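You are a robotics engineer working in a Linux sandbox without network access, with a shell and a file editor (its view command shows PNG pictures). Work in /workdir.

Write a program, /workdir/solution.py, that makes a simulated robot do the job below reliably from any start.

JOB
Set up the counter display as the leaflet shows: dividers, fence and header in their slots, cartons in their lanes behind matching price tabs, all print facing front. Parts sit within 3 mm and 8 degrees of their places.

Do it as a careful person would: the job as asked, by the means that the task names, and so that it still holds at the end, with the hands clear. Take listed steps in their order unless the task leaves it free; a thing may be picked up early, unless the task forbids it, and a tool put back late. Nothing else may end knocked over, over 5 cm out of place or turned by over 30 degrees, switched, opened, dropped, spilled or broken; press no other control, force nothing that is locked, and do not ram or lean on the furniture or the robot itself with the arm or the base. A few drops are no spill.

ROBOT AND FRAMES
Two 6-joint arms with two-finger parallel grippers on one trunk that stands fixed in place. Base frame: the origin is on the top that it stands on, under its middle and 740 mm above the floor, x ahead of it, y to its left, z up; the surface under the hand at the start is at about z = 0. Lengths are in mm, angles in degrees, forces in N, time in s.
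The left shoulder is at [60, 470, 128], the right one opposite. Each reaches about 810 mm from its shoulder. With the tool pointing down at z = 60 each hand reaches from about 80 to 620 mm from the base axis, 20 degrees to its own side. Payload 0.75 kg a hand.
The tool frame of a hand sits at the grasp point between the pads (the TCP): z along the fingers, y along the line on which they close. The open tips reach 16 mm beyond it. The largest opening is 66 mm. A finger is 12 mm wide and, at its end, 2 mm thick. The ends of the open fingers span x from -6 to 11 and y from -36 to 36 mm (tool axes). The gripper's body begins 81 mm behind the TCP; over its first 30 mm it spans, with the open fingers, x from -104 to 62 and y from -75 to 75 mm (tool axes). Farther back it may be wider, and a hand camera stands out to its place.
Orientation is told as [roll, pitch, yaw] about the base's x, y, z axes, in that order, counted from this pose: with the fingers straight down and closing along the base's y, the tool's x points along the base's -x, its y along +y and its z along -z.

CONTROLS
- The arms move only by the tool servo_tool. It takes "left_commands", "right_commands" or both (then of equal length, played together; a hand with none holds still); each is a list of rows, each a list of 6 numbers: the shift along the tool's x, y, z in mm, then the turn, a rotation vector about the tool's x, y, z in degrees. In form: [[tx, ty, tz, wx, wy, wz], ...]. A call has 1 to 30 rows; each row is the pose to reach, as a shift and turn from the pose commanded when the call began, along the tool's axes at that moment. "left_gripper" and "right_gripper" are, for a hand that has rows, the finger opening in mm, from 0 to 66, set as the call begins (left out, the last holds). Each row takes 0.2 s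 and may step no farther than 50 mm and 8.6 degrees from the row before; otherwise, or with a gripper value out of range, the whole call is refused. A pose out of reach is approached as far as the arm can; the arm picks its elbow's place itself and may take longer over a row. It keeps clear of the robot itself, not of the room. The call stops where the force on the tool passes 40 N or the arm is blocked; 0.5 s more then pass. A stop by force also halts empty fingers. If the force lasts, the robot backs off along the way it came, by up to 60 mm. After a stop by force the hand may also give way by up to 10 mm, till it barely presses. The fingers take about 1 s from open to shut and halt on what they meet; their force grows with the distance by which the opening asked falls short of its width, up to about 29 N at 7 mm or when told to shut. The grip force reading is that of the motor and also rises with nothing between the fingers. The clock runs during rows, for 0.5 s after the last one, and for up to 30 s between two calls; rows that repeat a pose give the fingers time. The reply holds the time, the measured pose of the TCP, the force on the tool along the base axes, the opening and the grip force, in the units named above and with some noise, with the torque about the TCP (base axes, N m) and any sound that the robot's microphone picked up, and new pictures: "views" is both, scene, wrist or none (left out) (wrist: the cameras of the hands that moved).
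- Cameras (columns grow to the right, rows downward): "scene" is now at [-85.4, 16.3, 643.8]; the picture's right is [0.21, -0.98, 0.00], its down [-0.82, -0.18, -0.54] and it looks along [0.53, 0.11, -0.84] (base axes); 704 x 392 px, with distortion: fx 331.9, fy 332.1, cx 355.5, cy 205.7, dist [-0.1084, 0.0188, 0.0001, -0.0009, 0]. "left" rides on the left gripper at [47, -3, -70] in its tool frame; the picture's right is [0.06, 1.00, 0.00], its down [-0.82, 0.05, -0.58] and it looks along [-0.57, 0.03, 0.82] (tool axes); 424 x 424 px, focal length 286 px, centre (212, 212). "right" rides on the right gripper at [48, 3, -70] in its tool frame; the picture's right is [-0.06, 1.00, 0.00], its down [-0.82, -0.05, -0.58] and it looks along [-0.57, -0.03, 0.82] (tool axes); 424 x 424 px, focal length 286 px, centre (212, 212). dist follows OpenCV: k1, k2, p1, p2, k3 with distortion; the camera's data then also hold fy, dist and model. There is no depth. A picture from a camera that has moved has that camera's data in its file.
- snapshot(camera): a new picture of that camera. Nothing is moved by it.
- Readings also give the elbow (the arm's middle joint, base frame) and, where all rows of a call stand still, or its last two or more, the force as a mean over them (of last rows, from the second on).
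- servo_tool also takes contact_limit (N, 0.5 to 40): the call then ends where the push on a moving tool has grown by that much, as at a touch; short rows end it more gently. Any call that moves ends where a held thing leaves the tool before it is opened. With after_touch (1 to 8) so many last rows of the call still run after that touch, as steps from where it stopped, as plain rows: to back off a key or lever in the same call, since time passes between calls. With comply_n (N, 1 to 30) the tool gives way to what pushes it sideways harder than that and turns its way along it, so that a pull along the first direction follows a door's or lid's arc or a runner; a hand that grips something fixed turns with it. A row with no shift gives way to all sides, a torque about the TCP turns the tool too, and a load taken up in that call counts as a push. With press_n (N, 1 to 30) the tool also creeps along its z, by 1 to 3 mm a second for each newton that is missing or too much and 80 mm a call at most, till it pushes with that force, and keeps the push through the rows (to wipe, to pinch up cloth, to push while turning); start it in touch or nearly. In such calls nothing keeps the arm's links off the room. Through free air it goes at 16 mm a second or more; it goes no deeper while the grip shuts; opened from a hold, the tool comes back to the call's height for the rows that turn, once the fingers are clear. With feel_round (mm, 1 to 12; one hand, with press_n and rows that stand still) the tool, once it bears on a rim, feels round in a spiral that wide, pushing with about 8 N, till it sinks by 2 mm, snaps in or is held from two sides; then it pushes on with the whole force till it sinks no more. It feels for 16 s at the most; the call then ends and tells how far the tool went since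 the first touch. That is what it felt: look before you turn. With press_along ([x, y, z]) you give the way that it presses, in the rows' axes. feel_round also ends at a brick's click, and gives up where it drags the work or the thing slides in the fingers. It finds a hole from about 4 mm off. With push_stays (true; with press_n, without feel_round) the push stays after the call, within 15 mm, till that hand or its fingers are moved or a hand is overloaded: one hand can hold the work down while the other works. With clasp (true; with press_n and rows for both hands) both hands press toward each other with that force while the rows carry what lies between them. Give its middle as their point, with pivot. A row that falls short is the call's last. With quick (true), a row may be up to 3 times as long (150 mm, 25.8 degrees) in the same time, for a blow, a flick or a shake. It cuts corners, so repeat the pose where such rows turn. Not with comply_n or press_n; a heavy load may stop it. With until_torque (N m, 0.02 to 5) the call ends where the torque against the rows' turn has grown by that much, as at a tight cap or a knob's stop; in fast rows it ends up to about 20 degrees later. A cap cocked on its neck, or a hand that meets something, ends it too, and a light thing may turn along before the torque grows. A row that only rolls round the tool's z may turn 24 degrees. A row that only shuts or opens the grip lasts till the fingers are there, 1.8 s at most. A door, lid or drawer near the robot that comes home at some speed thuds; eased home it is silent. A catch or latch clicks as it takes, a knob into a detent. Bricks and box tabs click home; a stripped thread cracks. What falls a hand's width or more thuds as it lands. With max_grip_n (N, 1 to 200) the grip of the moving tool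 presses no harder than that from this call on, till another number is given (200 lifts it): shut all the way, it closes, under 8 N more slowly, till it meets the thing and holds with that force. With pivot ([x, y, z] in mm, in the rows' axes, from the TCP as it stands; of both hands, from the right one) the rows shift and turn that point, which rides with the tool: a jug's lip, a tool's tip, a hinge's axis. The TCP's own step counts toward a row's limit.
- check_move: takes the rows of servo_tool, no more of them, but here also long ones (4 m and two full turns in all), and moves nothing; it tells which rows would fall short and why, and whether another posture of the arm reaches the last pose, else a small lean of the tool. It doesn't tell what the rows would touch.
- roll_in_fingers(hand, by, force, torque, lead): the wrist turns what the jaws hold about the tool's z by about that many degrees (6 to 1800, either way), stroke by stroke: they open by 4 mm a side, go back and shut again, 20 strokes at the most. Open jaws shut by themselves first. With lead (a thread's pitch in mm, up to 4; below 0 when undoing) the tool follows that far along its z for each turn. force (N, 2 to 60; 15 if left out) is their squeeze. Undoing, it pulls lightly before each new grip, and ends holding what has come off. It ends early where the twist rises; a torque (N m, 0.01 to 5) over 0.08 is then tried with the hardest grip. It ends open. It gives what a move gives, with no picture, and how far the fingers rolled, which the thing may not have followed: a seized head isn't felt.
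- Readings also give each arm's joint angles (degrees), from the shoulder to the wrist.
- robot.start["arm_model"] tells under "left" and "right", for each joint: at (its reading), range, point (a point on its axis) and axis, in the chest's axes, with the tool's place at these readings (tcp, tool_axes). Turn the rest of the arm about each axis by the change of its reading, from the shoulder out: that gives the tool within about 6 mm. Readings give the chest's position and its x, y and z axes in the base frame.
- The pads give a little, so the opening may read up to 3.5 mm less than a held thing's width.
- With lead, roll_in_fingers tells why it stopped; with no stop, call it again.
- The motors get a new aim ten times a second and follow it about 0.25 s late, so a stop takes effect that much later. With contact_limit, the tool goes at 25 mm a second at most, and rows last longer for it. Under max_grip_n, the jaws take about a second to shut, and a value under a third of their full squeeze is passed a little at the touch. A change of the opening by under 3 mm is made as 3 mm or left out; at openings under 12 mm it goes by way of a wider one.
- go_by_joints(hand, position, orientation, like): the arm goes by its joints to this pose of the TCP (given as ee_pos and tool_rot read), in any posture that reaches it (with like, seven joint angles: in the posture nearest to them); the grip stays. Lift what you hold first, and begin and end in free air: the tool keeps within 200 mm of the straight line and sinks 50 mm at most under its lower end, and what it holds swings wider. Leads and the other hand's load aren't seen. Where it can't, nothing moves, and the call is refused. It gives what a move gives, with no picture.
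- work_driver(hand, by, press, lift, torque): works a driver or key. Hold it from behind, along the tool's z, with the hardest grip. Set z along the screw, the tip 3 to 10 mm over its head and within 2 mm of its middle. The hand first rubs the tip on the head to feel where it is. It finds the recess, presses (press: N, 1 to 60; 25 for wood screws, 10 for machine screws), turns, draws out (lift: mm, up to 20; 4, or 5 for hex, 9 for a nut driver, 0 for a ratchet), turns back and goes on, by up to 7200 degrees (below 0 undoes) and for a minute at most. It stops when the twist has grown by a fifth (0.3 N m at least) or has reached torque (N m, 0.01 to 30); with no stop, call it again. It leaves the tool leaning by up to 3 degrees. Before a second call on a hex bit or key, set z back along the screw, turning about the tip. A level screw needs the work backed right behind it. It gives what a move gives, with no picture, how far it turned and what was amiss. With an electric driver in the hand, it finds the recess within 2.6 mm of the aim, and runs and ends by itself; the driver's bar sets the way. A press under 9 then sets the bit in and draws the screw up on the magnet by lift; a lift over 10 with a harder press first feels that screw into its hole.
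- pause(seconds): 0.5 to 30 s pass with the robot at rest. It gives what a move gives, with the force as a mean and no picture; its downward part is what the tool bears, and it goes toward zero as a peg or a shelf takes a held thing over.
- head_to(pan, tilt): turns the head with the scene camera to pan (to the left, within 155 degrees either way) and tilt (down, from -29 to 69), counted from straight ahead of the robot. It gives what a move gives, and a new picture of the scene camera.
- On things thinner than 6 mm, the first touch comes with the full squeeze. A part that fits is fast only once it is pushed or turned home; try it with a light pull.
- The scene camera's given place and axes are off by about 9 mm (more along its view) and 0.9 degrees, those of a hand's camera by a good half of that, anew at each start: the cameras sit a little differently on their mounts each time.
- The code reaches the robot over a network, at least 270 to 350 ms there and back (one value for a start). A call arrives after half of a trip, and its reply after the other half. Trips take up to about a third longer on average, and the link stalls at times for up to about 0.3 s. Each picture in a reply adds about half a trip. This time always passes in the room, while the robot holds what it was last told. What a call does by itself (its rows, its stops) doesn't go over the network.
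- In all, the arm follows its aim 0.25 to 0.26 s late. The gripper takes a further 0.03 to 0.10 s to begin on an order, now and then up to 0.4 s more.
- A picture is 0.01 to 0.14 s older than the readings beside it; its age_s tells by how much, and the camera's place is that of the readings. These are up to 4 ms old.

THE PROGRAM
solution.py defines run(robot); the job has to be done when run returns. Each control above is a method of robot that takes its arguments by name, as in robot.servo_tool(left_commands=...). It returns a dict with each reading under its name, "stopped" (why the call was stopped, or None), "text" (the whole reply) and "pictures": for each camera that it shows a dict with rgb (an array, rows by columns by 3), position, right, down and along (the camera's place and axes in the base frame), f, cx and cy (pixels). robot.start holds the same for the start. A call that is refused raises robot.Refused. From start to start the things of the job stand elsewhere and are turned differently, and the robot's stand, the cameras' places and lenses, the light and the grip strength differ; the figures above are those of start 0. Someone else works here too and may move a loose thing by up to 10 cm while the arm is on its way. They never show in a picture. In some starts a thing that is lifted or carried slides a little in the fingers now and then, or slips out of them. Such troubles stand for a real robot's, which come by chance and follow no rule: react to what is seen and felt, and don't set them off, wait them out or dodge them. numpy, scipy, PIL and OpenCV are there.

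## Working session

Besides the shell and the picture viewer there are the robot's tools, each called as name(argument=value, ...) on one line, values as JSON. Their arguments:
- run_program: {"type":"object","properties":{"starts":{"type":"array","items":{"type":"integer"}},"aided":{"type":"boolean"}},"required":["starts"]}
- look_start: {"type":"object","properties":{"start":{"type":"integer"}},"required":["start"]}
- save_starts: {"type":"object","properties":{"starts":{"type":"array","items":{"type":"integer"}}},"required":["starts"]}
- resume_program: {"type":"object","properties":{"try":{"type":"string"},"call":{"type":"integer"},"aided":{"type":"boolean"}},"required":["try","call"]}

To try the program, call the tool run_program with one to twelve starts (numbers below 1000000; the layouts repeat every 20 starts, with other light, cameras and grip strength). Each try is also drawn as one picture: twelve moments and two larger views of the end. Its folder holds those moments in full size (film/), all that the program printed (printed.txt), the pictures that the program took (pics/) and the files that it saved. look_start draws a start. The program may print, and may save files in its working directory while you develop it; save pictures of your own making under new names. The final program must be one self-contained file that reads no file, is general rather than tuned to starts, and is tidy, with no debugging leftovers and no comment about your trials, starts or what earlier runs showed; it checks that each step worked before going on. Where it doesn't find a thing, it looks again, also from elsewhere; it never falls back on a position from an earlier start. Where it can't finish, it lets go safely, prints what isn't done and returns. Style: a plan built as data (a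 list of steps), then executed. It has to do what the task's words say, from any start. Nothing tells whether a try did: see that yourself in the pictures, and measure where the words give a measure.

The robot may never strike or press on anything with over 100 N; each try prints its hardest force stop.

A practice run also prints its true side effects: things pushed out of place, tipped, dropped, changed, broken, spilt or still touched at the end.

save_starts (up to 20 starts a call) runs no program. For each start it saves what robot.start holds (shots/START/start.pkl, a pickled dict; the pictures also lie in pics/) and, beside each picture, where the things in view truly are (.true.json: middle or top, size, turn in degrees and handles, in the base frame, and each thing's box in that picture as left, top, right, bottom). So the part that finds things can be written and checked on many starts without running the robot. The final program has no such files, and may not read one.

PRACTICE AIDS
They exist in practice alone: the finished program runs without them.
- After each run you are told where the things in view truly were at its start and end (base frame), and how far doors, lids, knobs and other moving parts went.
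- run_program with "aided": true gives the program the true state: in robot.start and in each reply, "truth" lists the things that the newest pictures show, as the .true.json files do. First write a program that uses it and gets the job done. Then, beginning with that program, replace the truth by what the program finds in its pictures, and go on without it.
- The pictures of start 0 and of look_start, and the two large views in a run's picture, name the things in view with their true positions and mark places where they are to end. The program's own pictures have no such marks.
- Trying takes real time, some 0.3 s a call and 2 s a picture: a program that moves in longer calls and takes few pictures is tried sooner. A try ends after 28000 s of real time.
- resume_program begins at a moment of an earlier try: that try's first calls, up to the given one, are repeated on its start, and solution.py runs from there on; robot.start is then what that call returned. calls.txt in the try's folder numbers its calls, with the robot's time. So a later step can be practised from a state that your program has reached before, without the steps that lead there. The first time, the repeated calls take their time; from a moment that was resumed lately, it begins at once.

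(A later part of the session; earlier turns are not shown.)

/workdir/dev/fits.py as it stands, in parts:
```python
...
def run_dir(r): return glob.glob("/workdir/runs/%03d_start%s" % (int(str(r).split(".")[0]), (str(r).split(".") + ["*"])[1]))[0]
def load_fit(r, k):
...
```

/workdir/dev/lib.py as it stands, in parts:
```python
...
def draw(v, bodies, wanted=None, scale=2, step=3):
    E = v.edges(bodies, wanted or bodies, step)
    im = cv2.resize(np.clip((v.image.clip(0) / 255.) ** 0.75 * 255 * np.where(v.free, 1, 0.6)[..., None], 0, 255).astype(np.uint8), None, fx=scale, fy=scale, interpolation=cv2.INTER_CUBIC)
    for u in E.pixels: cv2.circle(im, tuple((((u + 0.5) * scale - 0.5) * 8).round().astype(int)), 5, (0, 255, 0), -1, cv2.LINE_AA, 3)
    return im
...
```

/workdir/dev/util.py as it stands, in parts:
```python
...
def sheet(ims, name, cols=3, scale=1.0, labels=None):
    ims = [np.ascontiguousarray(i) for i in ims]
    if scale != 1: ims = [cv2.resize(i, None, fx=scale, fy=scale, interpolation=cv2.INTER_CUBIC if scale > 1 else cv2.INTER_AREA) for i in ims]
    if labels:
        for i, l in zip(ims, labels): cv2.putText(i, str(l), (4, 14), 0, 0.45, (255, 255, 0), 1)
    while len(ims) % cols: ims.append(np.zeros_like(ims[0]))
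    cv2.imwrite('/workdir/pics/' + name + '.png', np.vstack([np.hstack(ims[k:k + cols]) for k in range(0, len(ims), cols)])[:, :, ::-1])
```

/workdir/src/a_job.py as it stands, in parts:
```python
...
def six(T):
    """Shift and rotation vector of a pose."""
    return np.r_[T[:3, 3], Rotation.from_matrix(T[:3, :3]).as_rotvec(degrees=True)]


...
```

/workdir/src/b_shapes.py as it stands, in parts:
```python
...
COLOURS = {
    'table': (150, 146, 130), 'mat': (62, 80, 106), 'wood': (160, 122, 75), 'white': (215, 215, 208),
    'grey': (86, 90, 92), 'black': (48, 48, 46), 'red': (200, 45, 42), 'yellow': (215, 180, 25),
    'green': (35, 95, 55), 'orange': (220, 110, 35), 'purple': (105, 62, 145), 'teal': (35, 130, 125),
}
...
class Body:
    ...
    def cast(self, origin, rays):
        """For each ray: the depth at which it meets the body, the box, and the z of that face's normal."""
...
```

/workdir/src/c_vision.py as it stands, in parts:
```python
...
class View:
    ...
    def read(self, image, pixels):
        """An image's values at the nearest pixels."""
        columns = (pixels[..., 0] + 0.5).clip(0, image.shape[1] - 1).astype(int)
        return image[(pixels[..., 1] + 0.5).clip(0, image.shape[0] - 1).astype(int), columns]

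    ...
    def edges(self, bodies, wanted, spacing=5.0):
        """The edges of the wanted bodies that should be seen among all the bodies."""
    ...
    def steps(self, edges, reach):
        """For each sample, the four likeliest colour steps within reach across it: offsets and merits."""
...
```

```bash
cd /workdir; tr_() { grep -v 'survey\|calibrat\|gap right\|gap left' runs/$1/trace.txt | sed 's/  */ /g; s/\[ /[/g' | cut -c1-150; }; tr_ 010_start41 | sed -n '3,40p'; echo; tr_ 010_start52 | grep -v 'cam sight' | sed -n '10,32p'; echo;  tr_ 010_start49 | grep -B3 -A1 'off its\|not where'
```

```text
[30 73s] #31 cam head_view 0.50 298 [-4.26 3.27 3.63 0.28 0.34 -0.05]
[30 73s] LEG divider ('right', 'final', 9, 'yaw 90 tilt 30') cpu 11
[33 83s] #32 body look_at divider 1.00 208 moved [-7.15 -5.74 -0.03 -0. 0.23 -0.6 ] at [28.77 -176.99 12.37 -0.18 0.18 89.16]
[35 85s] #33 body pick divider 0.97 273 moved [-0.8 -0.79 -0.3 -0.02 0.15 -0.39] at [29.55 -177.8 12.07 -0.31 0.29 88.77]
[41 94s] settle right [1.78 -0.3 2.34 0.02 -0.22 0.43]
[43 98s] glide right [-2.45 -0.89 -4.68 0.17 0.78 -0.65] F [0. -1. -2.7]
[47 108s] #34 cam sight 0.40 141 [0.15 -0.21 -2.5 -0.32 0.84 0.78]
[48 108s] #35 cam sight 0.63 99 [-1.22 -0.63 0.55 -0.05 0.24 -0.01]
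[48 108s] #36 body measure divider 0.63 180 moved [0.92 -0.46 -2.67 -0.11 -0.61 0.43] at [-1.87 81.04 40.7 0.27 0.15 88.25]
[49 111s] settle right [-0.03 0.39 0.66 0.08 -0.18 -0.36]
[51 119s] feel right [1.19 1.52 9.35 0.76 -0.96 0.17] F [-5. -5.6 11.5]
[52 119s] #37 cam sight 0.62 102 [-0.39 -0.61 0.4 -0.08 0.06 0. ]
[52 119s] #38 body measure divider 0.61 52 moved [-1.15 0.55 -0.93 -0.09 -1.06 0.18] at [-0.29 83.6 35.24 0.69 -0.53 89.97]
[53 121s] glide right [1.31 -0.7 -1.13 -0.16 0.17 0.11] F [-0.7 -1.6 -2.1]
[54 121s] #39 cam sight 0.45 167 [-1.29 0.67 0.26 0.16 0.48 -0.09]
[55 121s] #40 cam sight 0.64 101 [-0.18 -0.3 0.27 -0.03 0.01 0.02]
[55 121s] #41 body measure divider 0.56 153 moved [2.28 -0.57 0.39 -0.06 -0.45 -0.19] at [1.61 81.85 35.8 0.66 -0.38 90.25]
[55 121s] #42 body measure divider 0.55 153 moved [2.23 -0.57 0.35 -0.05 -0.46 -0.18] at [1.55 81.86 35.8 0.69 -0.38 90.25]
[58 126s] settle right [2.81 -1.18 0.91 0.14 -0.21 -0.4 ]
[60 134s] feel right [3.78 0.19 9.22 0.39 -1.18 -0.01] F [-1.5 -3.6 10. ]
[61 134s] #43 cam sight 0.63 101 [-0.09 0.09 0.26 -0.04 0.01 0.01]
[61 134s] #44 body measure divider 0.59 46 moved [-0.86 -0.03 -0.86 0.08 -1.28 0.04] at [2.57 82.79 35.17 0.45 -0.29 90.01]
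[61 134s] #45 body measure divider 0.61 49 moved [-0.95 0.1 -0.89 0.02 -1.37 0.13] at [2.47 82.65 35.13 0.51 -0.22 89.9 ]
[62 135s] glide right [-0.08 0.06 -1.82 0. 0.08 0.2 ] F [2. 4.6 -1.8]
[63 135s] #46 cam sight 0.45 162 [0.11 -0.28 -0.39 -0.04 0.01 -0.04]
[64 135s] #47 cam sight 0.60 95 [-0.16 -0.14 0.31 -0.01 -0.02 0.03]
[64 135s] #48 body measure divider 0.55 145 moved [1.39 0.06 0.99 -0.01 -0.07 -0.08] at [2.59 81.66 35.1 0.54 -0.15 89.94]
[64 135s] #49 body measure divider 0.54 144 moved [1.4 0.06 1. -0.01 -0.08 -0.08] at [2.61 81.66 35.09 0.55 -0.14 89.94]
[67 140s] settle right [1.54 -1.64 0.5 0.1 -0.12 -0.02]
[68 147s] feel right [2.66 0.26 9.07 0.35 -0.89 0.1 ] F [-0.4 0.2 11.7]
[69 147s] #50 cam sight 0.64 95 [-0.02 -0.14 0.19 -0.03 -0.02 0. ]
[69 147s] #51 body measure divider 0.62 49 moved [-0.61 0.04 -1.17 0.06 -0.92 -0.03] at [1.49 82.78 35.39 0.32 -0.27 90.16]
[70 149s] glide right [-0.2 -0.26 -1.46 -0.16 0.09 -0. ] F [0.6 0. 0.4]
[71 149s] #52 cam sight 0.45 161 [-0.24 -0.73 0.4 -0.41 0.03 -0.03]
[72 149s] #53 cam sight 0.58 91 [-0.1 -0.08 0.14 -0. -0.02 -0.02]
[72 149s] #54 body measure divider 0.59 158 moved [1.35 0.09 0.13 0.12 -0.33 -0.07] at [1.23 81.93 35.49 0.34 0.37 90. ]
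[72 149s] #55 body measure divider 0.59 156 moved [1.37 0.1 0.15 0.1 -0.34 -0.1 ] at [1.26 81.92 35.48 0.33 0.4 90.01]
[75 154s] settle right [2.02 -1.42 0.7 -0.09 -0.34 0. ]

[49 109s] settle right [-0.62 0.68 -1.71 0.03 0.04 -0.05]
[50 114s] feel right [-0.64 -0.11 -2.05 -0.26 0.26 -0.17] F [0.6 1.2 0.5]
[51 114s] #38 body measure divider 0.75 54 moved [-0.31 -0.21 0.25 0.02 0.04 0.13] at [-0.37 82.13 23.47 0.02 0.43 89.7 ]
[52 117s] glide right [-0.42 -0.19 2.38 -0.07 0.2 -0.15] F [-1.4 -0.5 4.2]
[54 122s] glide right [0.49 -0.53 -2.03 -0.32 -0.05 -0.4 ] F [1.3 0.1 -1.7]
[56 122s] #41 body in_place divider 0.98 120 moved [0.12 0.33 0.16 -0.19 0.5 0.22] at [-0.33 82.62 18.16 -0.54 0.24 90.22]
[57 122s] #42 cam head_view 0.30 173 [-7.71 2.68 3.99 0.2 0.61 -0.16]
[57 122s] LEG divider ('right', 'final', 6, 'yaw -90 tilt -20') cpu 12
[59 129s] #43 body look_at divider 0.85 132 moved [-0.09 -3.53 0.02 -0.04 0.19 0.48] at [26.61 -224.89 12.42 -0.18 0.12 90.21]
[61 131s] #44 body pick divider 1.00 129 moved [0.08 -0. 0.09 0.03 0. -0.08] at [26.61 -224.8 12.51 -0.17 0.15 90.14]
[67 140s] settle right [0.14 0.36 0.69 0.12 -0.2 -0.13]
[69 144s] glide right [-0.9 -1.02 -0.29 -0.14 -0.02 -0.34] F [0.4 0.1 -3. ]
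[74 153s] #47 body measure divider 0.66 68 moved [-3.02 0.05 0.01 0.08 -0.59 0.17] at [2.98 21.95 38.42 -0.8 -0.34 89.81]
[76 157s] settle right [-0.35 0.3 -0. 0.11 0.01 0.03]
[77 164s] feel right [0.94 0.36 0.4 0.41 -0.16 -0.23] F [1.5 0.3 4.4]
[78 164s] #49 body measure divider 0.58 40 moved [-0.51 -0.59 0.34 0.33 4.77 0.59] at [0.42 22.31 25.78 3.85 3.38 89.07]
[78 164s] #50 body measure divider 0.57 39 moved [-0.96 -0.56 0.6 0.29 4.89 0.57] at [0.9 22.35 25.69 3.97 3.46 89.1 ]
[79 167s] glide right [-1.22 -0.61 -3.73 -0.39 0.36 -0.19] F [0.4 0.5 -2.5]
[81 167s] #53 body measure divider 0.83 75 moved [-1.28 0.62 -0.16 -0.31 0.7 -0.41] at [0.37 22.35 39.51 4.46 4.34 89.28]
[83 171s] settle right [-0.58 -0.16 -1.08 -0.03 -0.09 0.25]
[84 177s] feel right [1.92 -0.6 1.41 0.25 -0.36 0.11] F [-0.8 -0.1 3.7]
[85 177s] #55 body measure divider 0.59 41 moved [-0.5 -0.43 0.52 0.24 4.59 0.37] at [1.61 21.5 26.57 3.45 3.2 89.64]
[85 177s] #56 body measure divider 0.57 40 moved [-0.46 -0.48 0.6 0.27 4.68 0.42] at [1.58 21.44 26.47 3.51 3.27 89.58]

[125 261s] #74 cam sight 0.93 66 [0.2 -0.19 -0.34 0.15 0.04 -0.08]
[126 261s] #75 cam sight 0.67 231 [-0.01 0.01 -0.12 -0.02 0.01 -0.01]
[126 261s] #76 body in_place divider 0.92 208 moved [0.11 0.15 -0.1 0.17 4.99 -0.19] at [-0.15 -22.39 17.9 -3.78 4.05 89.74]
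[126 261s] SETBACK the divider is off its place
[127 261s] #77 cam head_view 0.33 202 [-2.22 4.72 1.43 0.39 0.16 -0.19]
--
[178 353s] #99 cam head_view 0.34 206 [-2.45 5.02 1.5 0.42 0.18 -0.13]
[178 353s] LEG fence ('right', 'final', 11, 'yaw 90 tilt -0') cpu 23
[180 361s] #100 body look_at fence 0.06 11 moved [-0.24 8.77 0.01 -0.01 -0.15 -0.37] at [-100.97 -245.53 12.41 -0.01 -0.15 -0.2 ]
[180 361s] SETBACK the fence is not where it was
[181 361s] #101 cam head_view 0.38 231 [-1.78 4.46 1.68 0.37 0.15 -0.11]
```

```bash
cd /workdir/dev && grep 'calib' ../runs/010_start41/trace.txt | cut -c1-250; cat > multi.py <<'E'
from fits import *
ims=[];labs=[]
opts = dict(a.split('=') for a in sys.argv[1:] if '=' in a)
for a in [a for a in sys.argv[1:] if '=' not in a]:
    r,ks=a.split(':')
    for k in ks.split(','):
        d,views,bodies,tg=load_fit(r,int(k.rstrip('ab')))
        for v in (views[:1] if k[-1]=='a' else views[1:] if k[-1]=='b' else views):
            ims.append(draw(v, bodies, bodies[1:] if opts.get('all') else tg, int(opts.get('s', 1)), float(opts.get('step', 7)))); labs.append(f"{r} #{k} {d['tag']}")
H = max(i.shape[0] for i in ims); W = max(i.shape[1] for i in ims)
ims = [np.pad(i, ((0, H - i.shape[0]), (0, W - i.shape[1]), (0, 0))) for i in ims]
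sheet(ims, 'f', int(opts.get('c', 4)), float(opts.get('z', 1)), labs)
E
python multi.py 10.41:32,34,36b,38 10.49:76,100 10.52:49
```

```text
[13 33s]   #20 cam calibrate 0.82 374 [-2.85  7.62 -0.91  0.87 -0.17  1.8 ]
[13 33s]   #21 cam calibrate 0.73 281 [0.03 0.68 0.42 0.12 0.24 0.17]
[13 33s]   #22 cam calibrate 0.66 451 [ 0.08  1.04  0.25  0.51 -0.04  0.22]
[13 33s]   #23 cam calibrate 0.63 446 [-0.08  0.69  1.33 -0.02 -0.06 -0.02]
[13 33s] calibrated left 4 [[-0.16, -0.08, -0.52, -0.62, -0.17, 1.61], [0.0, 0.0, 0.0, -0.0, 0.0, 0.0], [0.0, 0.03, 0.04, 0.01, -0.01, -0.0], [10.83, 5.17, 0.01, 0.07, -0.11, -0.02], [0.17, 0.06, 0.06, 0.42, 0.12, 0.02]] slack [-0.01 -0.37  0.06 -0.2
[28 64s]   #24 cam calibrate 0.79 407 [-12.15   1.44 -24.62  -2.44  -3.04   1.02]
[28 64s]   #25 cam calibrate 0.73 403 [10.35  2.32 -3.4   0.43  0.39  0.69]
[28 64s]   #26 cam calibrate 0.71 378 [-9.24  2.44  0.17  0.85 -1.15 -1.28]
[28 64s]   #27 cam calibrate 0.80 487 [-1.69 -1.58  1.88 -0.32  1.47  0.31]
[28 64s]   #28 cam calibrate 0.83 580 [ 0.66 -2.47 -0.19 -0.61 -0.26 -0.18]
[28 64s]   #29 cam calibrate 0.73 480 [ 1.77  1.07 -1.19  0.07 -0.28 -0.47]
[28 64s]   #30 cam calibrate 0.80 596 [-1.66 -0.16  0.12 -0.05  0.25 -0.14]
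[28 64s] calibrated right 7 [[-3.66, -3.93, 1.43, 2.48, -1.87, -0.4], [0.06, 0.02, 0.02, -0.03, -0.01, 0.01], [0.0, 0.23, 0.02, 0.25, 0.04, 0.0], [4.51, 7.81, 6.87, 0.45, -0.17, -0.41], [-4.86, -0.54, -4.46, -0.31, -0.03, -0.0]] slack [-0.01 -0.14 -0
```

View /workdir/pics/f.png

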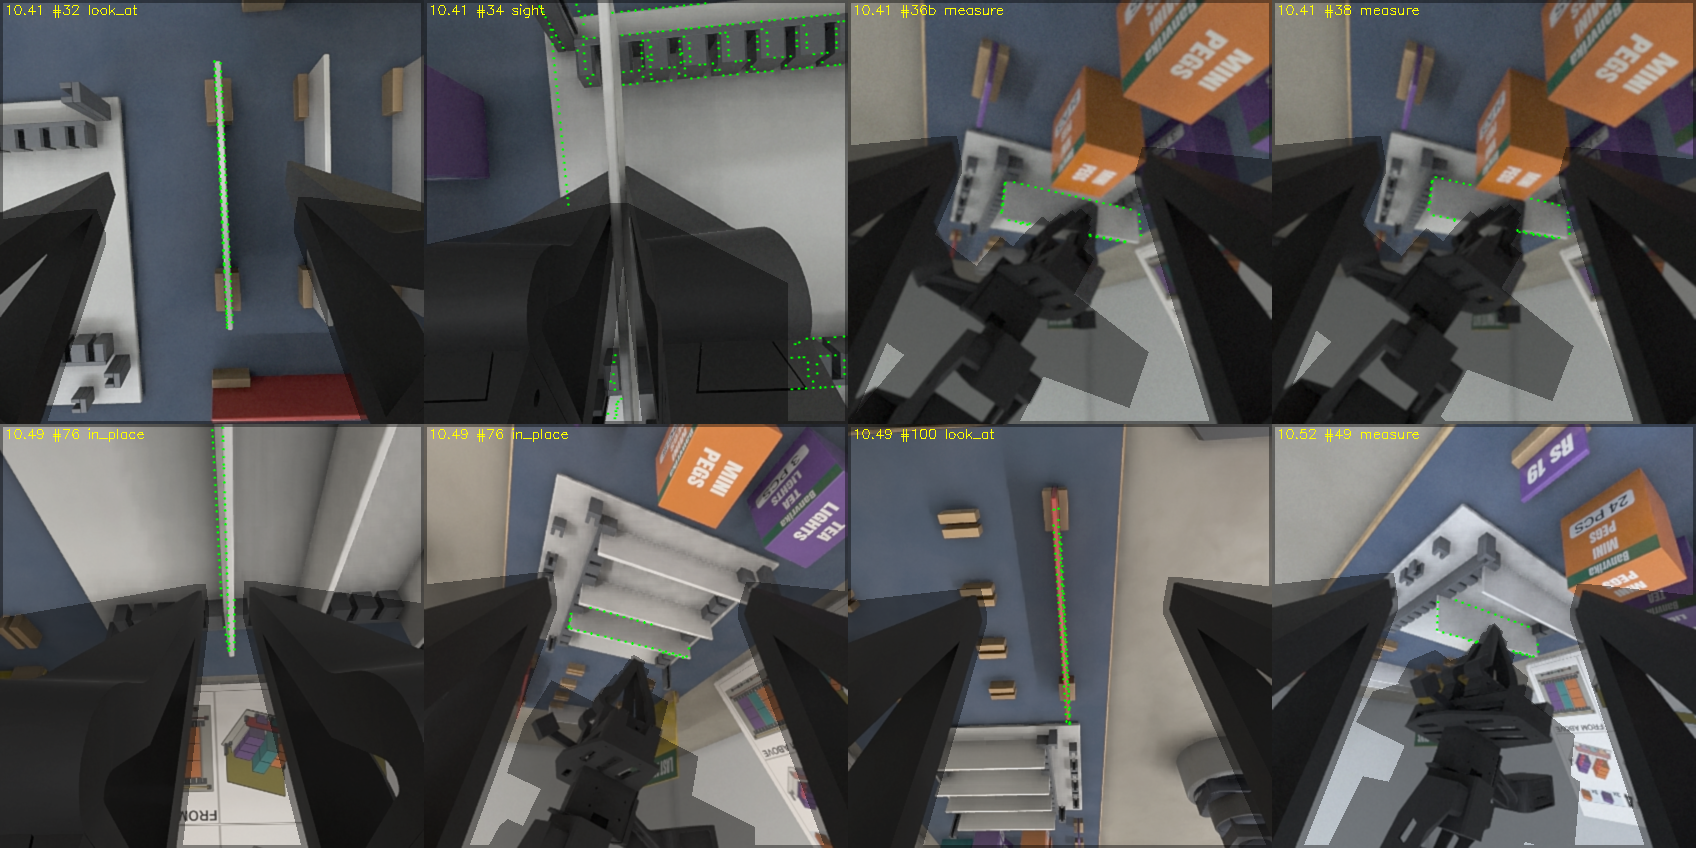

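```bash
cd /workdir/dev && cat > t4.py <<'E'
from fits import *
d,views,bodies,tg=load_fit('10.49',100); v=views[0]
a=draw(v,bodies,tg,4,9)[160:1300,640:1100]
tg[0].pose=d['before']; b=draw(v,bodies,tg,4,9)[160:1300,640:1100]
d,views,bodies,tg=load_fit('10.49',99); v=views[0]
c=draw(v,bodies,bodies[1:],3,5)[250:250+570,450:1750]
d,views,bodies,tg=load_fit('10.49',1); v=views[0]
e=draw(v,bodies,bodies[1:],3,5)[250:250+570,450:1750]
sheet([np.hstack([a[:,100:],b[:,100:],np.vstack([c,e])])],'f',1,0.95)
E
python t4.py
```

```text
(no output)
```

View /workdir/pics/f.png

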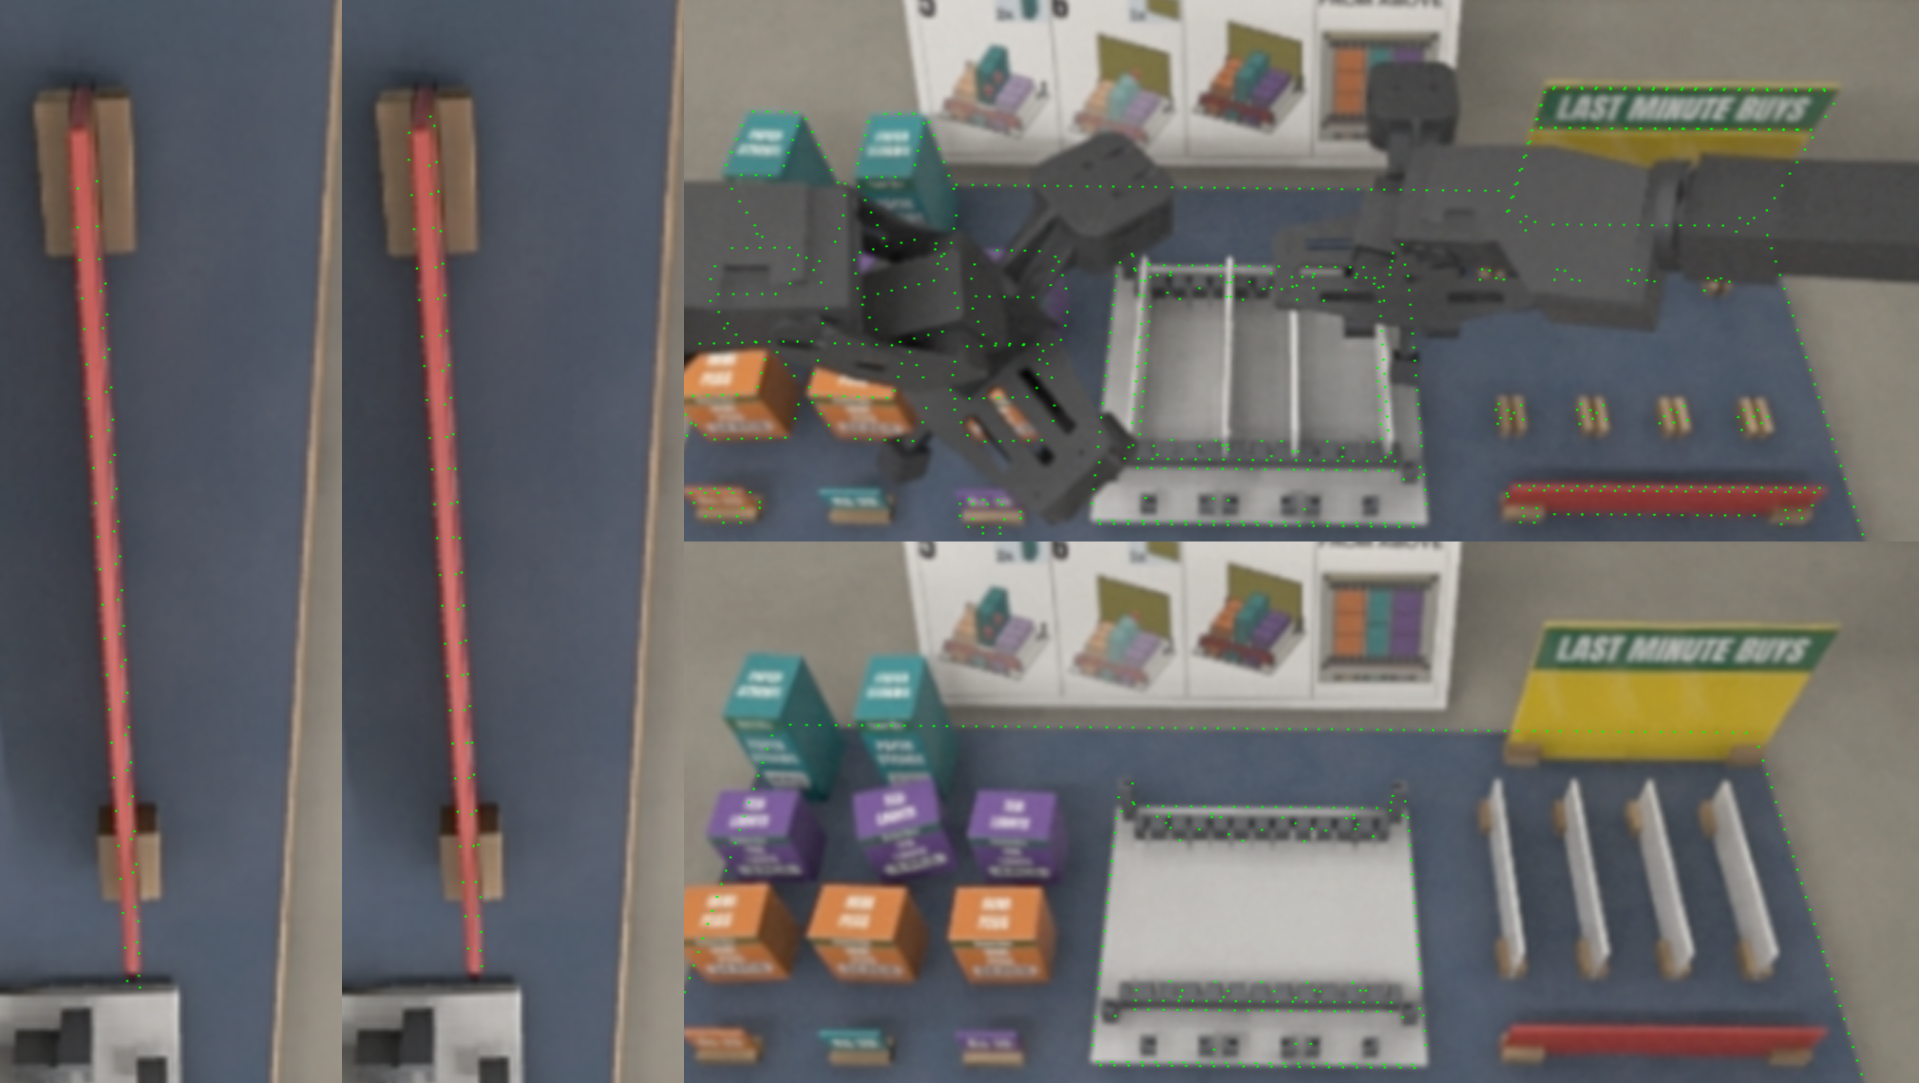

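```bash
cd /workdir/dev && cat > t4.py <<'E'
from fits import *
d,views,bodies,tg=load_fit('10.49',100); v=views[0]
for T in (tg[0].pose,d['before']):
    tg[0].pose=T
    E=v.edges(bodies,tg,3.5); w,m=v.steps(E,4)
    for i in range(5,len(w),22): print(E.pixels[i],E.across[i],E.change[i],E.contrast[i].round(2),w[i,:2],m[i,:2])
y=200; x=int(E.pixels[np.abs(E.pixels[:,1]-y).argmin(),0]); print(v.image[y,x-7:x+8].T)
E
python t4.py
```

```text
[212.93 126.23] [ 1.   -0.05] [-0.6   0.43  0.67] 1.32 [-1.35  0.32] [0.09 0.09]
[217.05 204.21] [ 1.   -0.05] [-0.88  0.22  0.41] 1.5 [-1.02  0.  ] [0.14 0.  ]
[210.26 102.53] [ 1.   -0.06] [-0.43  0.83  0.36] 0.76 [ 1.91 -0.77] [0.15 0.01]
[214.61 180.59] [ 1.   -0.06] [-0.88  0.22  0.41] 1.5 [0.78 0.  ] [0.12 0.  ]
[218.86 257.01] [ 1.   -0.06] [-0.88  0.22  0.41] 1.5 [ 0.87 -0.  ] [0.02 0.  ]
[206.94 129.22] [ 1.   -0.07] [ 0.88 -0.22 -0.41] 1.5 [-0.71  0.  ] [0.12 0.  ]
[211.94 205.35] [ 1.   -0.07] [ 0.88 -0.22 -0.41] 1.5 [-0.35  0.  ] [0.08 0.  ]
[217.03 282.63] [ 1.   -0.07] [ 0.88 -0.22 -0.41] 1.5 [ 0.01 -0.  ] [0.47 0.  ]
[209.6   85.28] [ 1.   -0.06] [0.26 0.86 0.44] 1.01 [ 1.99 -0.  ] [0.51 0.  ]
[214.27 161.76] [ 1.   -0.06] [-0.6   0.43  0.67] 1.32 [-0.7   1.14] [0.03 0.02]
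[218.98 238.81] [ 1.   -0.06] [-0.6   0.43  0.67] 1.32 [ 1.29 -1.46] [0.15 0.08]
[210.4 127.8] [ 1.   -0.06] [-0.96 -0.22 -0.2 ] 0.75 [0.28 2.03] [0.99 0.98]
[215.37 204.34] [ 1.   -0.06] [-0.96 -0.22 -0.2 ] 0.75 [ 0.77 -0.  ] [0.99 0.  ]
[220.36 281.26] [ 1.   -0.06] [-0.88  0.22  0.41] 1.5 [ 0.36 -0.  ] [0.22 0.  ]
[206.63 141.79] [ 1.   -0.07] [ 0.88 -0.22 -0.41] 1.5 [ 0.58 -0.  ] [0.12 0.  ]
[212.45 219.43] [ 1.   -0.07] [ 0.88 -0.22 -0.41] 1.5 [ 0.23 -0.  ] [0.08 0.  ]
[208.    68.38] [0.99 0.12] [-0.6   0.43  0.67] 1.32 [0.93 2.31] [0. 0.]
[[ 39.  54. 103. 160. 193. 191. 158. 128.  75.  52.  49.  49.  49.  51.  52.]
 [ 35.  33.  51.  75.  88.  87.  72.  72.  50.  46.  51.  53.  53.  55.  55.]
 [ 40.  37.  51.  72.  84.  84.  70.  74.  55.  54.  60.  61.  62.  64.  65.]]
```

```bash
cd /workdir/dev && cat > t5.py <<'E'
from fits import *
from collections import defaultdict
names={tuple(map(float,v)):k for k,v in COLOURS.items()}
res=defaultdict(list)
for r in ('8.23','9.24','9.32','9.33','10.40','10.41','10.44','10.49','10.52'):
  for f in sorted(glob.glob(run_dir(r)+'/fits/*.pkl')):
    k=int(f[-7:-4]); tag=pickle.load(open(f,'rb'))['tag']
    if tag not in('calibrate',) and k!=2: continue
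    d,views,bodies,tg=load_fit(r,k); v=views[0]
    px=np.indices((v.free.shape[1]//4,v.free.shape[0]//4)).reshape(2,-1).T*4.0+1
    px=px[v.read(v.free,px)>0]
    cs=[v.cast(bodies,px+o) for o in ((0,0),(3,0),(-3,0),(0,3),(0,-3))] if k!=2 else [v.cast(bodies,px+o) for o in ((0,0),(2,0),(-2,0),(0,2),(0,-2))]
    same=np.all([(c[3]==cs[0][3]).all(1) for c in cs],0)
    dep,own,box,col=cs[0]; vals=v.read(v.image,px); got={}
    for o,b in set(zip(own[same],box[same])):
        if o<0: continue
        base=bodies[o].colours[b]; sel=same&(own==o)&(box==b); top=col[:,0]>0.9*base[0]
        for t in (0,1):
            if (sel&(top==t)).any(): got.setdefault((names[tuple(base)],t),[]).append(vals[sel&(top==t)])
    got={k2:np.vstack(x) for k2,x in got.items()}
    if ('white',1) not in got: continue
    W=np.median(got['white',1],0)
    if k in (2,20,24): print(r,k,W.round())
    for k2,x in got.items():
        if len(x)>12: res[k2].append(np.median(x,0)/W*200)
for k in sorted(res): a=np.array(res[k]); print(k,len(a),np.median(a,0).round(),np.percentile(a,10,0).round(),np.percentile(a,90,0).round())
E
python t5.py
```

```text
8.23 2 [161. 159. 154.]
8.23 20 [163. 168. 169.]
8.23 24 [151. 143. 134.]
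9.24 2 [199. 193. 186.]
9.24 20 [176. 165. 156.]
9.24 24 [181. 176. 168.]
9.32 2 [182. 185. 186.]
9.32 20 [160. 156. 153.]
9.32 24 [159. 158. 157.]
9.33 2 [175. 167. 158.]
9.33 20 [145. 136. 126.]
9.33 24 [146. 137. 127.]
10.40 2 [182. 171. 162.]
10.40 20 [151. 148. 146.]
10.40 24 [164. 161. 156.]
10.41 2 [141. 143. 141.]
10.41 20 [149. 152. 148.]
10.41 24 [152. 154. 151.]
10.44 2 [181. 174. 159.]
10.44 20 [169. 162. 144.]
10.44 24 [171. 157. 147.]
10.49 2 [174. 172. 167.]
10.49 20 [174. 169. 164.]
10.49 24 [181. 178. 172.]
10.52 2 [197. 193. 198.]
10.52 20 [178. 185. 193.]
10.52 24 [193. 191. 206.]
('grey', 0) 102 [58. 59. 62.] [47. 48. 50.] [64. 66. 69.]
('grey', 1) 102 [ 95.  98. 104.] [88. 91. 96.] [ 99. 102. 109.]
('mat', 1) 111 [62. 72. 91.] [58. 68. 85.] [66. 77. 98.]
('orange', 0) 70 [110.  63.  35.] [89. 57. 30.] [156.  96.  70.]
('orange', 1) 47 [232. 133.  72.] [217. 125.  59.] [249. 157. 105.]
('purple', 0) 75 [59. 44. 77.] [53. 40. 69.] [68. 52. 91.]
('purple', 1) 52 [126.  96. 167.] [115.  81. 155.] [156. 128. 183.]
('red', 0) 13 [84. 35. 38.] [81. 31. 28.] [88. 38. 40.]
('table', 1) 111 [148. 141. 133.] [132. 126. 118.] [165. 158. 149.]
('teal', 0) 34 [31. 68. 72.] [26. 61. 64.] [36. 77. 80.]
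('white', 0) 54 [148. 148. 150.] [128. 127. 128.] [171. 169. 168.]
('white', 1) 111 [200. 200. 200.] [200. 200. 200.] [200. 200. 200.]
('wood', 0) 9 [154. 126.  91.] [111.  90.  67.] [181. 148. 108.]
('wood', 1) 16 [110.  88.  65.] [89. 72. 55.] [122.  96.  72.]
('yellow', 0) 25 [158. 130.  33.] [106.  87.  21.] [189. 154.  40.]
```

```bash
cd /workdir/dev && cat > t6.py <<'E'
from fits import *
for r in ('8.23','9.24','9.32','9.33','10.40','10.41','10.44','10.49','10.52'):
    st=pickle.load(open(run_dir(r)+'/state.pkl','rb'))
    print(r,[six(a[3])[:3].round(1) for a in st['arms']])
d,views,bodies,tg=load_fit('10.41',26); d2,v2,_,_=load_fit('10.41',22); d3,v3,_,_=load_fit('10.40',26)
sheet([draw(v,bodies,tg,1,50) for v in (views[0],v2[0],v3[0])],'f',3,1.3)
E
python t6.py; ls ../runs/010_start41/pics | head -30 | tr '\n' ' '; cat u2.py | head -30
```

```text
8.23 [array([ 44.8,   1.6, -70.9]), array([ 46.6,   2.8, -72.1])]
9.24 [array([ 41.3,   1.8, -61.1]), array([ 49.9,   2.2, -74.8])]
9.32 [array([ 43.6,  -3.1, -69.1]), array([ 45. ,   6.8, -77.6])]
9.33 [array([ 42.7,   3.2, -69.8]), array([ 47.5,   6.3, -67.2])]
10.40 [array([ 42.2,  -0.5, -66.6]), array([ 45.8,   8.6, -64.8])]
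10.41 [array([ 46.4,   0.5, -75.4]), array([ 58.2,   7.5, -57.3])]
10.44 [array([ 51.5,  -4. , -74.4]), array([ 47.5,   7.3, -68. ])]
10.49 [array([ 46.6,  -7.6, -69.3]), array([ 49.3,  -1.9, -70.7])]
10.52 [array([ 49.4,  -3.7, -73.8]), array([ 48.3,   2. , -77.5])]
000_left.json 000_left.png 000_right.json 000_right.png 000_scene.json 000_scene.png 004_scene.json 004_scene.png 005_scene.json 005_scene.png 008_left.json 008_left.png 010_left.json 010_left.png 014_left.json 014_left.png 016_left.json 016_left.png 020_right.json 020_right.png 023_right.json 023_right.png 025_right.json 025_right.png 028_right.json 028_right.png 030_right.json 030_right.png 033_right.json 033_right.png import sys; sys.path.insert(0,'dev')
from lib import *
off=np.array([300.,0]); bd=np.array([-143.4,172.2,-385,396]); S=[]
for s in range(20):
    d,P=shot(s); p=d['pictures']['scene']; v=View(p,camera_pose(p)); k=P[0].pose[:2,3]-[320,-165]; S.append((v,P,k))
for it in range(4):
    R=[];TT=[]
    for v,P,k in S:
        T=shift(*(off+k),FLOOR); tray=Body(tray_boxes(),T); board=Body([(*bd,MAT-FLOOR-.3,MAT-FLOOR,'mat'),(*bd,-FLOOR,MAT-FLOOR-.3,'wood')],T); B=[board,tray]+P
        f=fit_camera(v,B,P+([tray] if it else []),v.pose,[15,15,20,1.5,1.5,1.5],(0,0,(20,10),(3,.3),(3,.3),(2,1)) if it==0 else None)
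        fit_body(tray,[v],B,T,[10,10,1,.1,.1,1],((8,1),(8,1),0,0,0,0)); TT.append(six(inv(T)@tray.pose))
        E=v.edges(B,[board],2); w,m=v.steps(E,5); J=v.slopes(E,T); L=apply(inv(T),E.points); r=[]
        for i in range(4):
            a=i//2; ok=(abs(L[:,a]-bd[i])<.01)&(m[:,0]>.3)&(abs(J[:,a])>.05)&(L[:,2]>MAT-FLOOR-.1); r.append(np.median(w[ok,0]/J[ok,a]) if ok.any() else np.nan)
        R.append(r)
    off+=np.median(TT,0)[:2]; bd+=np.nanmedian(R,0)-np.repeat(np.median(TT,0)[:2],2); print(off,np.median(TT,0),np.std(TT,0),bd,np.nanstd(R,0),np.array(R)[:,1] if it==3 else "")
pickle.dump([(v.pose,k+off) for v,P,k in S],open('dev/heads.pkl','wb'))
# colours
out={}
for v,P,k in S:
    T=shift(*(off+k),FLOOR); tray=Body(tray_boxes(),T); board=Body(BOARD_BOXES,T); B=[board,tray]+P
    px=np.indices((704,392)).reshape(2,-1).T.astype(float); px=px[(px[:,1]>90)]
    dep,own,box,col=v.cast(B,px); im=v.read(v.image,px); gain=np.median(im[(own==1)&(box==0)],0)
    print(gain,end=' ')
    for i,b in enumerate(B):
        m=(own==i)&(box==0)
        if m.sum()>10 and i!=1: out.setdefault(b.kind.name if i>1 else 'mat',[]).append(np.median(im[m],0)/gain*212)
print()
for k,a in out.items():
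    a=np.array(a); c=np.log((a[:,[0,2]]+8)/(a[:,1:2]+8)); print(k,np.median(a,0),np.median(c,0),np.percentile(c,[5,95],axis=0).T.ravel())
```

View /workdir/pics/f.png

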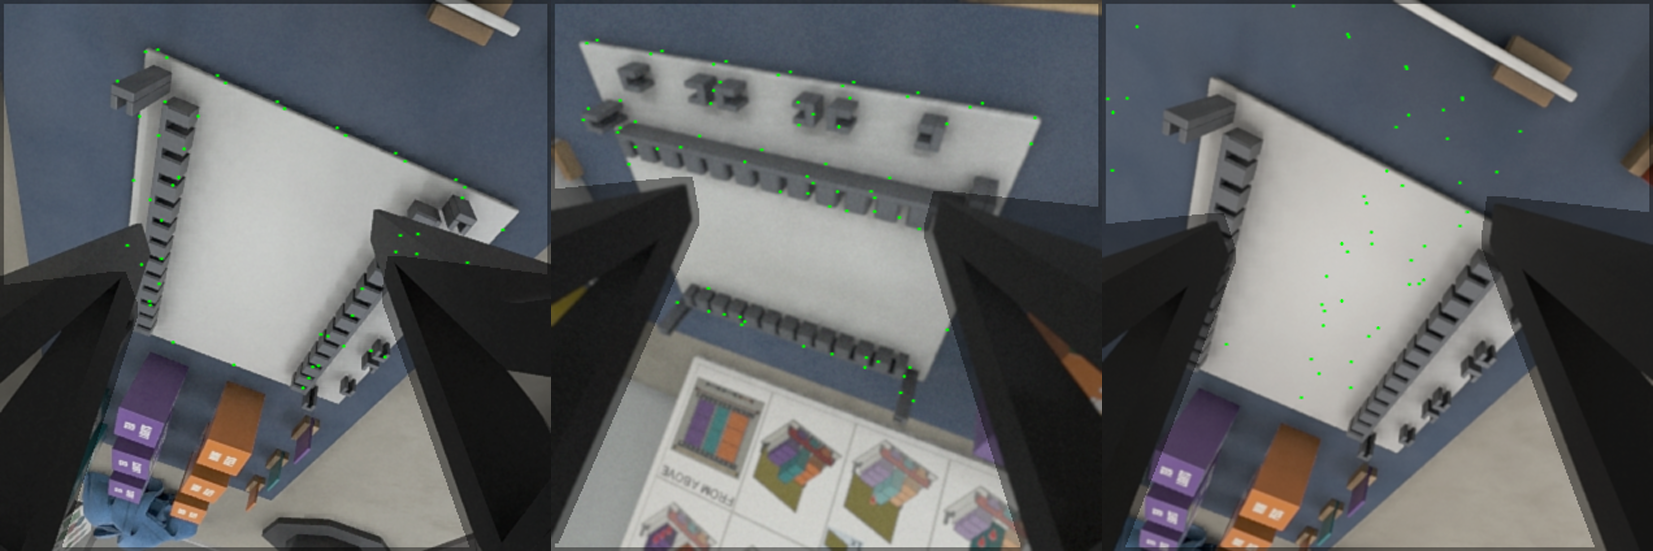

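```bash
cd /workdir/dev && grep -h 'cam calib' ../runs/010_start40/trace.txt | cut -c1-120; tr_() { grep -v 'survey\|calibrat\|gap right\|gap left' ../runs/$1/trace.txt | sed 's/  */ /g; s/\[ /[/g' | cut -c1-150; }; tr_ 010_start52 | grep -v 'cam sight' | sed -n '33,75p'
```

```text
[14 34s]   #19 cam calibrate 0.83 430 [ -7.71 -13.65  -1.03  -3.21  -2.03   1.61]
[14 34s]   #20 cam calibrate 0.83 407 [ 0.64  0.16  0.16 -0.1   0.3   0.1 ]
[14 34s]   #21 cam calibrate 0.84 542 [-0.77  0.7  -0.92  0.08 -0.03 -0.05]
[14 34s]   #22 cam calibrate 0.77 480 [ 0.4  -0.03 -0.02  0.42  0.36  0.04]
[14 34s]   #23 cam calibrate 0.83 579 [ 0.6   0.63  0.33  0.   -0.07  0.03]
[29 66s]   #24 cam calibrate 0.88 409 [ 9.47 -0.44 -2.53  0.55  1.43 -3.1 ]
[29 66s]   #25 cam calibrate 0.76 335 [ 1.37  0.15 -0.03  0.13  0.2  -0.14]
[29 66s]   #26 cam calibrate 0.84 354 [-0.09  0.35  0.31  0.02 -0.06 -0.03]
[29 66s]   #27 cam calibrate 0.90 506 [ 0.21 -0.33  0.85 -0.11  0.22  0.05]
[29 66s]   #28 cam calibrate 0.85 489 [-0.19  0.36  0.21 -0.11 -0.02 -0.  ]
[29 66s]   #29 cam calibrate 0.78 527 [-0.38  0.17 -0.76 -0.24  0.38 -0.09]
[29 66s]   #30 cam calibrate 0.85 617 [-0.26 -0.35 -0.12 -0.01 -0.09 -0.02]
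[86 180s] glide right [-0.38 -0.51 -2.31 -0.29 0.23 -0.08] F [0.1 -0.6 -2.5]
[88 180s] #59 body measure divider 0.73 60 moved [-0.1 0.47 -0.56 -0.15 0.51 -0.15] at [0.94 21.88 40.48 3.81 3.91 89.69]
[90 184s] settle right [-0.05 -0.75 -1.25 -0.28 -0.06 -0.21]
[91 190s] feel right [1.44 -0.2 -1.23 -0.36 -0.11 -0.23] F [1.9 2.8 0.9]
[92 190s] #61 body measure divider 0.43 25 moved [2.04 -0.35 -0.57 0.2 0.47 0.33] at [-0.69 21.8 23.91 -0.01 0.57 89.38]
[92 190s] #62 body measure divider 0.41 26 moved [4.78 -0.22 1.54 0.15 -2.38 0.29] at [-1.35 21.91 20.95 -2.21 -1.71 89.43]
[93 193s] glide right [0.06 -0.02 2.48 -0.37 -0. -0.4 ] F [-2.2 -1.1 6.4]
[95 197s] glide right [1.17 -0.32 -1.12 -0.04 -0.31 -0.44] F [0.6 0.5 -3.1]
[97 197s] #65 body in_place divider 0.57 114 moved [1.14 1.95 1.39 0.11 -2.65 -1.17] at [-1.95 23.64 19.39 2.16 -1.99 88.82]
[97 197s] SETBACK the divider is off its place
[98 197s] #66 cam head_view 0.31 180 [-7.58 4.48 3.76 0.36 0.6 -0.15]
[98 197s] LEG divider ('right', 'final', 0, 'yaw -90 tilt -0') cpu 16
[101 206s] #67 body look_at divider 0.42 58 moved [-0.27 -2.67 0.03 -0.06 -0.05 0.02] at [0.72 23.32 19.4 2.16 -2.08 88.83]
[101 206s] SETBACK the divider is not where it was
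[102 206s] #68 cam head_view 0.32 187 [-7.79 3.97 3.81 0.32 0.62 -0.13]
[102 206s] LEG divider ('right', 'final', 4, 'yaw -90 tilt -10') cpu 16
[104 211s] #69 body look_at divider 0.80 129 moved [0.79 -2.82 0.07 -0.05 0.07 -0.01] at [24.78 -279.31 12.47 -0.09 0.01 90.01]
[106 213s] #70 body pick divider 1.00 140 moved [0.01 -0. 0.05 0.02 0. -0.06] at [24.78 -279.3 12.52 -0.08 0.02 89.96]
[111 222s] settle right [0.06 -0.15 -0.54 -0.07 -0.08 0.09]
[113 226s] glide right [-1.31 0.25 -0.75 0.08 0.17 0.3 ] F [-0.2 0.8 -3.6]
[118 235s] #73 body measure divider 0.60 74 moved [-1.95 -0.08 -1.04 0.02 1.35 0.19] at [3.46 27.17 53.4 0.68 -0.91 90.01]
[121 242s] settle right [1.2 1.76 7.36 0.7 -0.63 0.06]
[123 255s] feel right [1.29 6.21 15.95 1.68 -1.13 0.28] F [-3.4 -0.3 37.5]
[124 255s] #75 body measure divider 0.53 36 moved [1.88 -0.17 -0.39 0.08 -0.23 0.15] at [-0.36 28.85 41.63 0.21 -2.35 90.11]
[124 255s] #76 body measure divider 0.19 11 moved [11.75 0.08 15.03 -0.05 -18.87 0.01] at [-3.02 29.58 25.16 -14.26 -17.12 89. ]
[125 257s] glide right [-0.11 0.21 3.11 -0. -0.1 0.1 ] F [-3.1 -4.2 28.5]
[127 257s] #79 body measure divider 0.66 83 moved [-3.59 0.32 0.37 -0.07 -0.13 -0.18] at [3.07 29.29 41.95 -0.04 -2.54 90.38]
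[130 263s] settle right [2.89 1.68 7.29 0.77 -0.8 0.11]
[131 269s] REPLY {'stopped': 'stopped in row 26 (right hand): the force on the tool passed its limit at 42 N (the readings are from after the stop); t
[131 269s] SETBACK the right arm stopped: stopped in row 26 (right hand): the force on the tool passed its limit at 42 N (the readings are from after 
[132 273s] REPLY {'stops so far': '1, the hardest at 42 N'}
[133 277s] REPLY {'stops so far': '1, the hardest at 42 N'}
```

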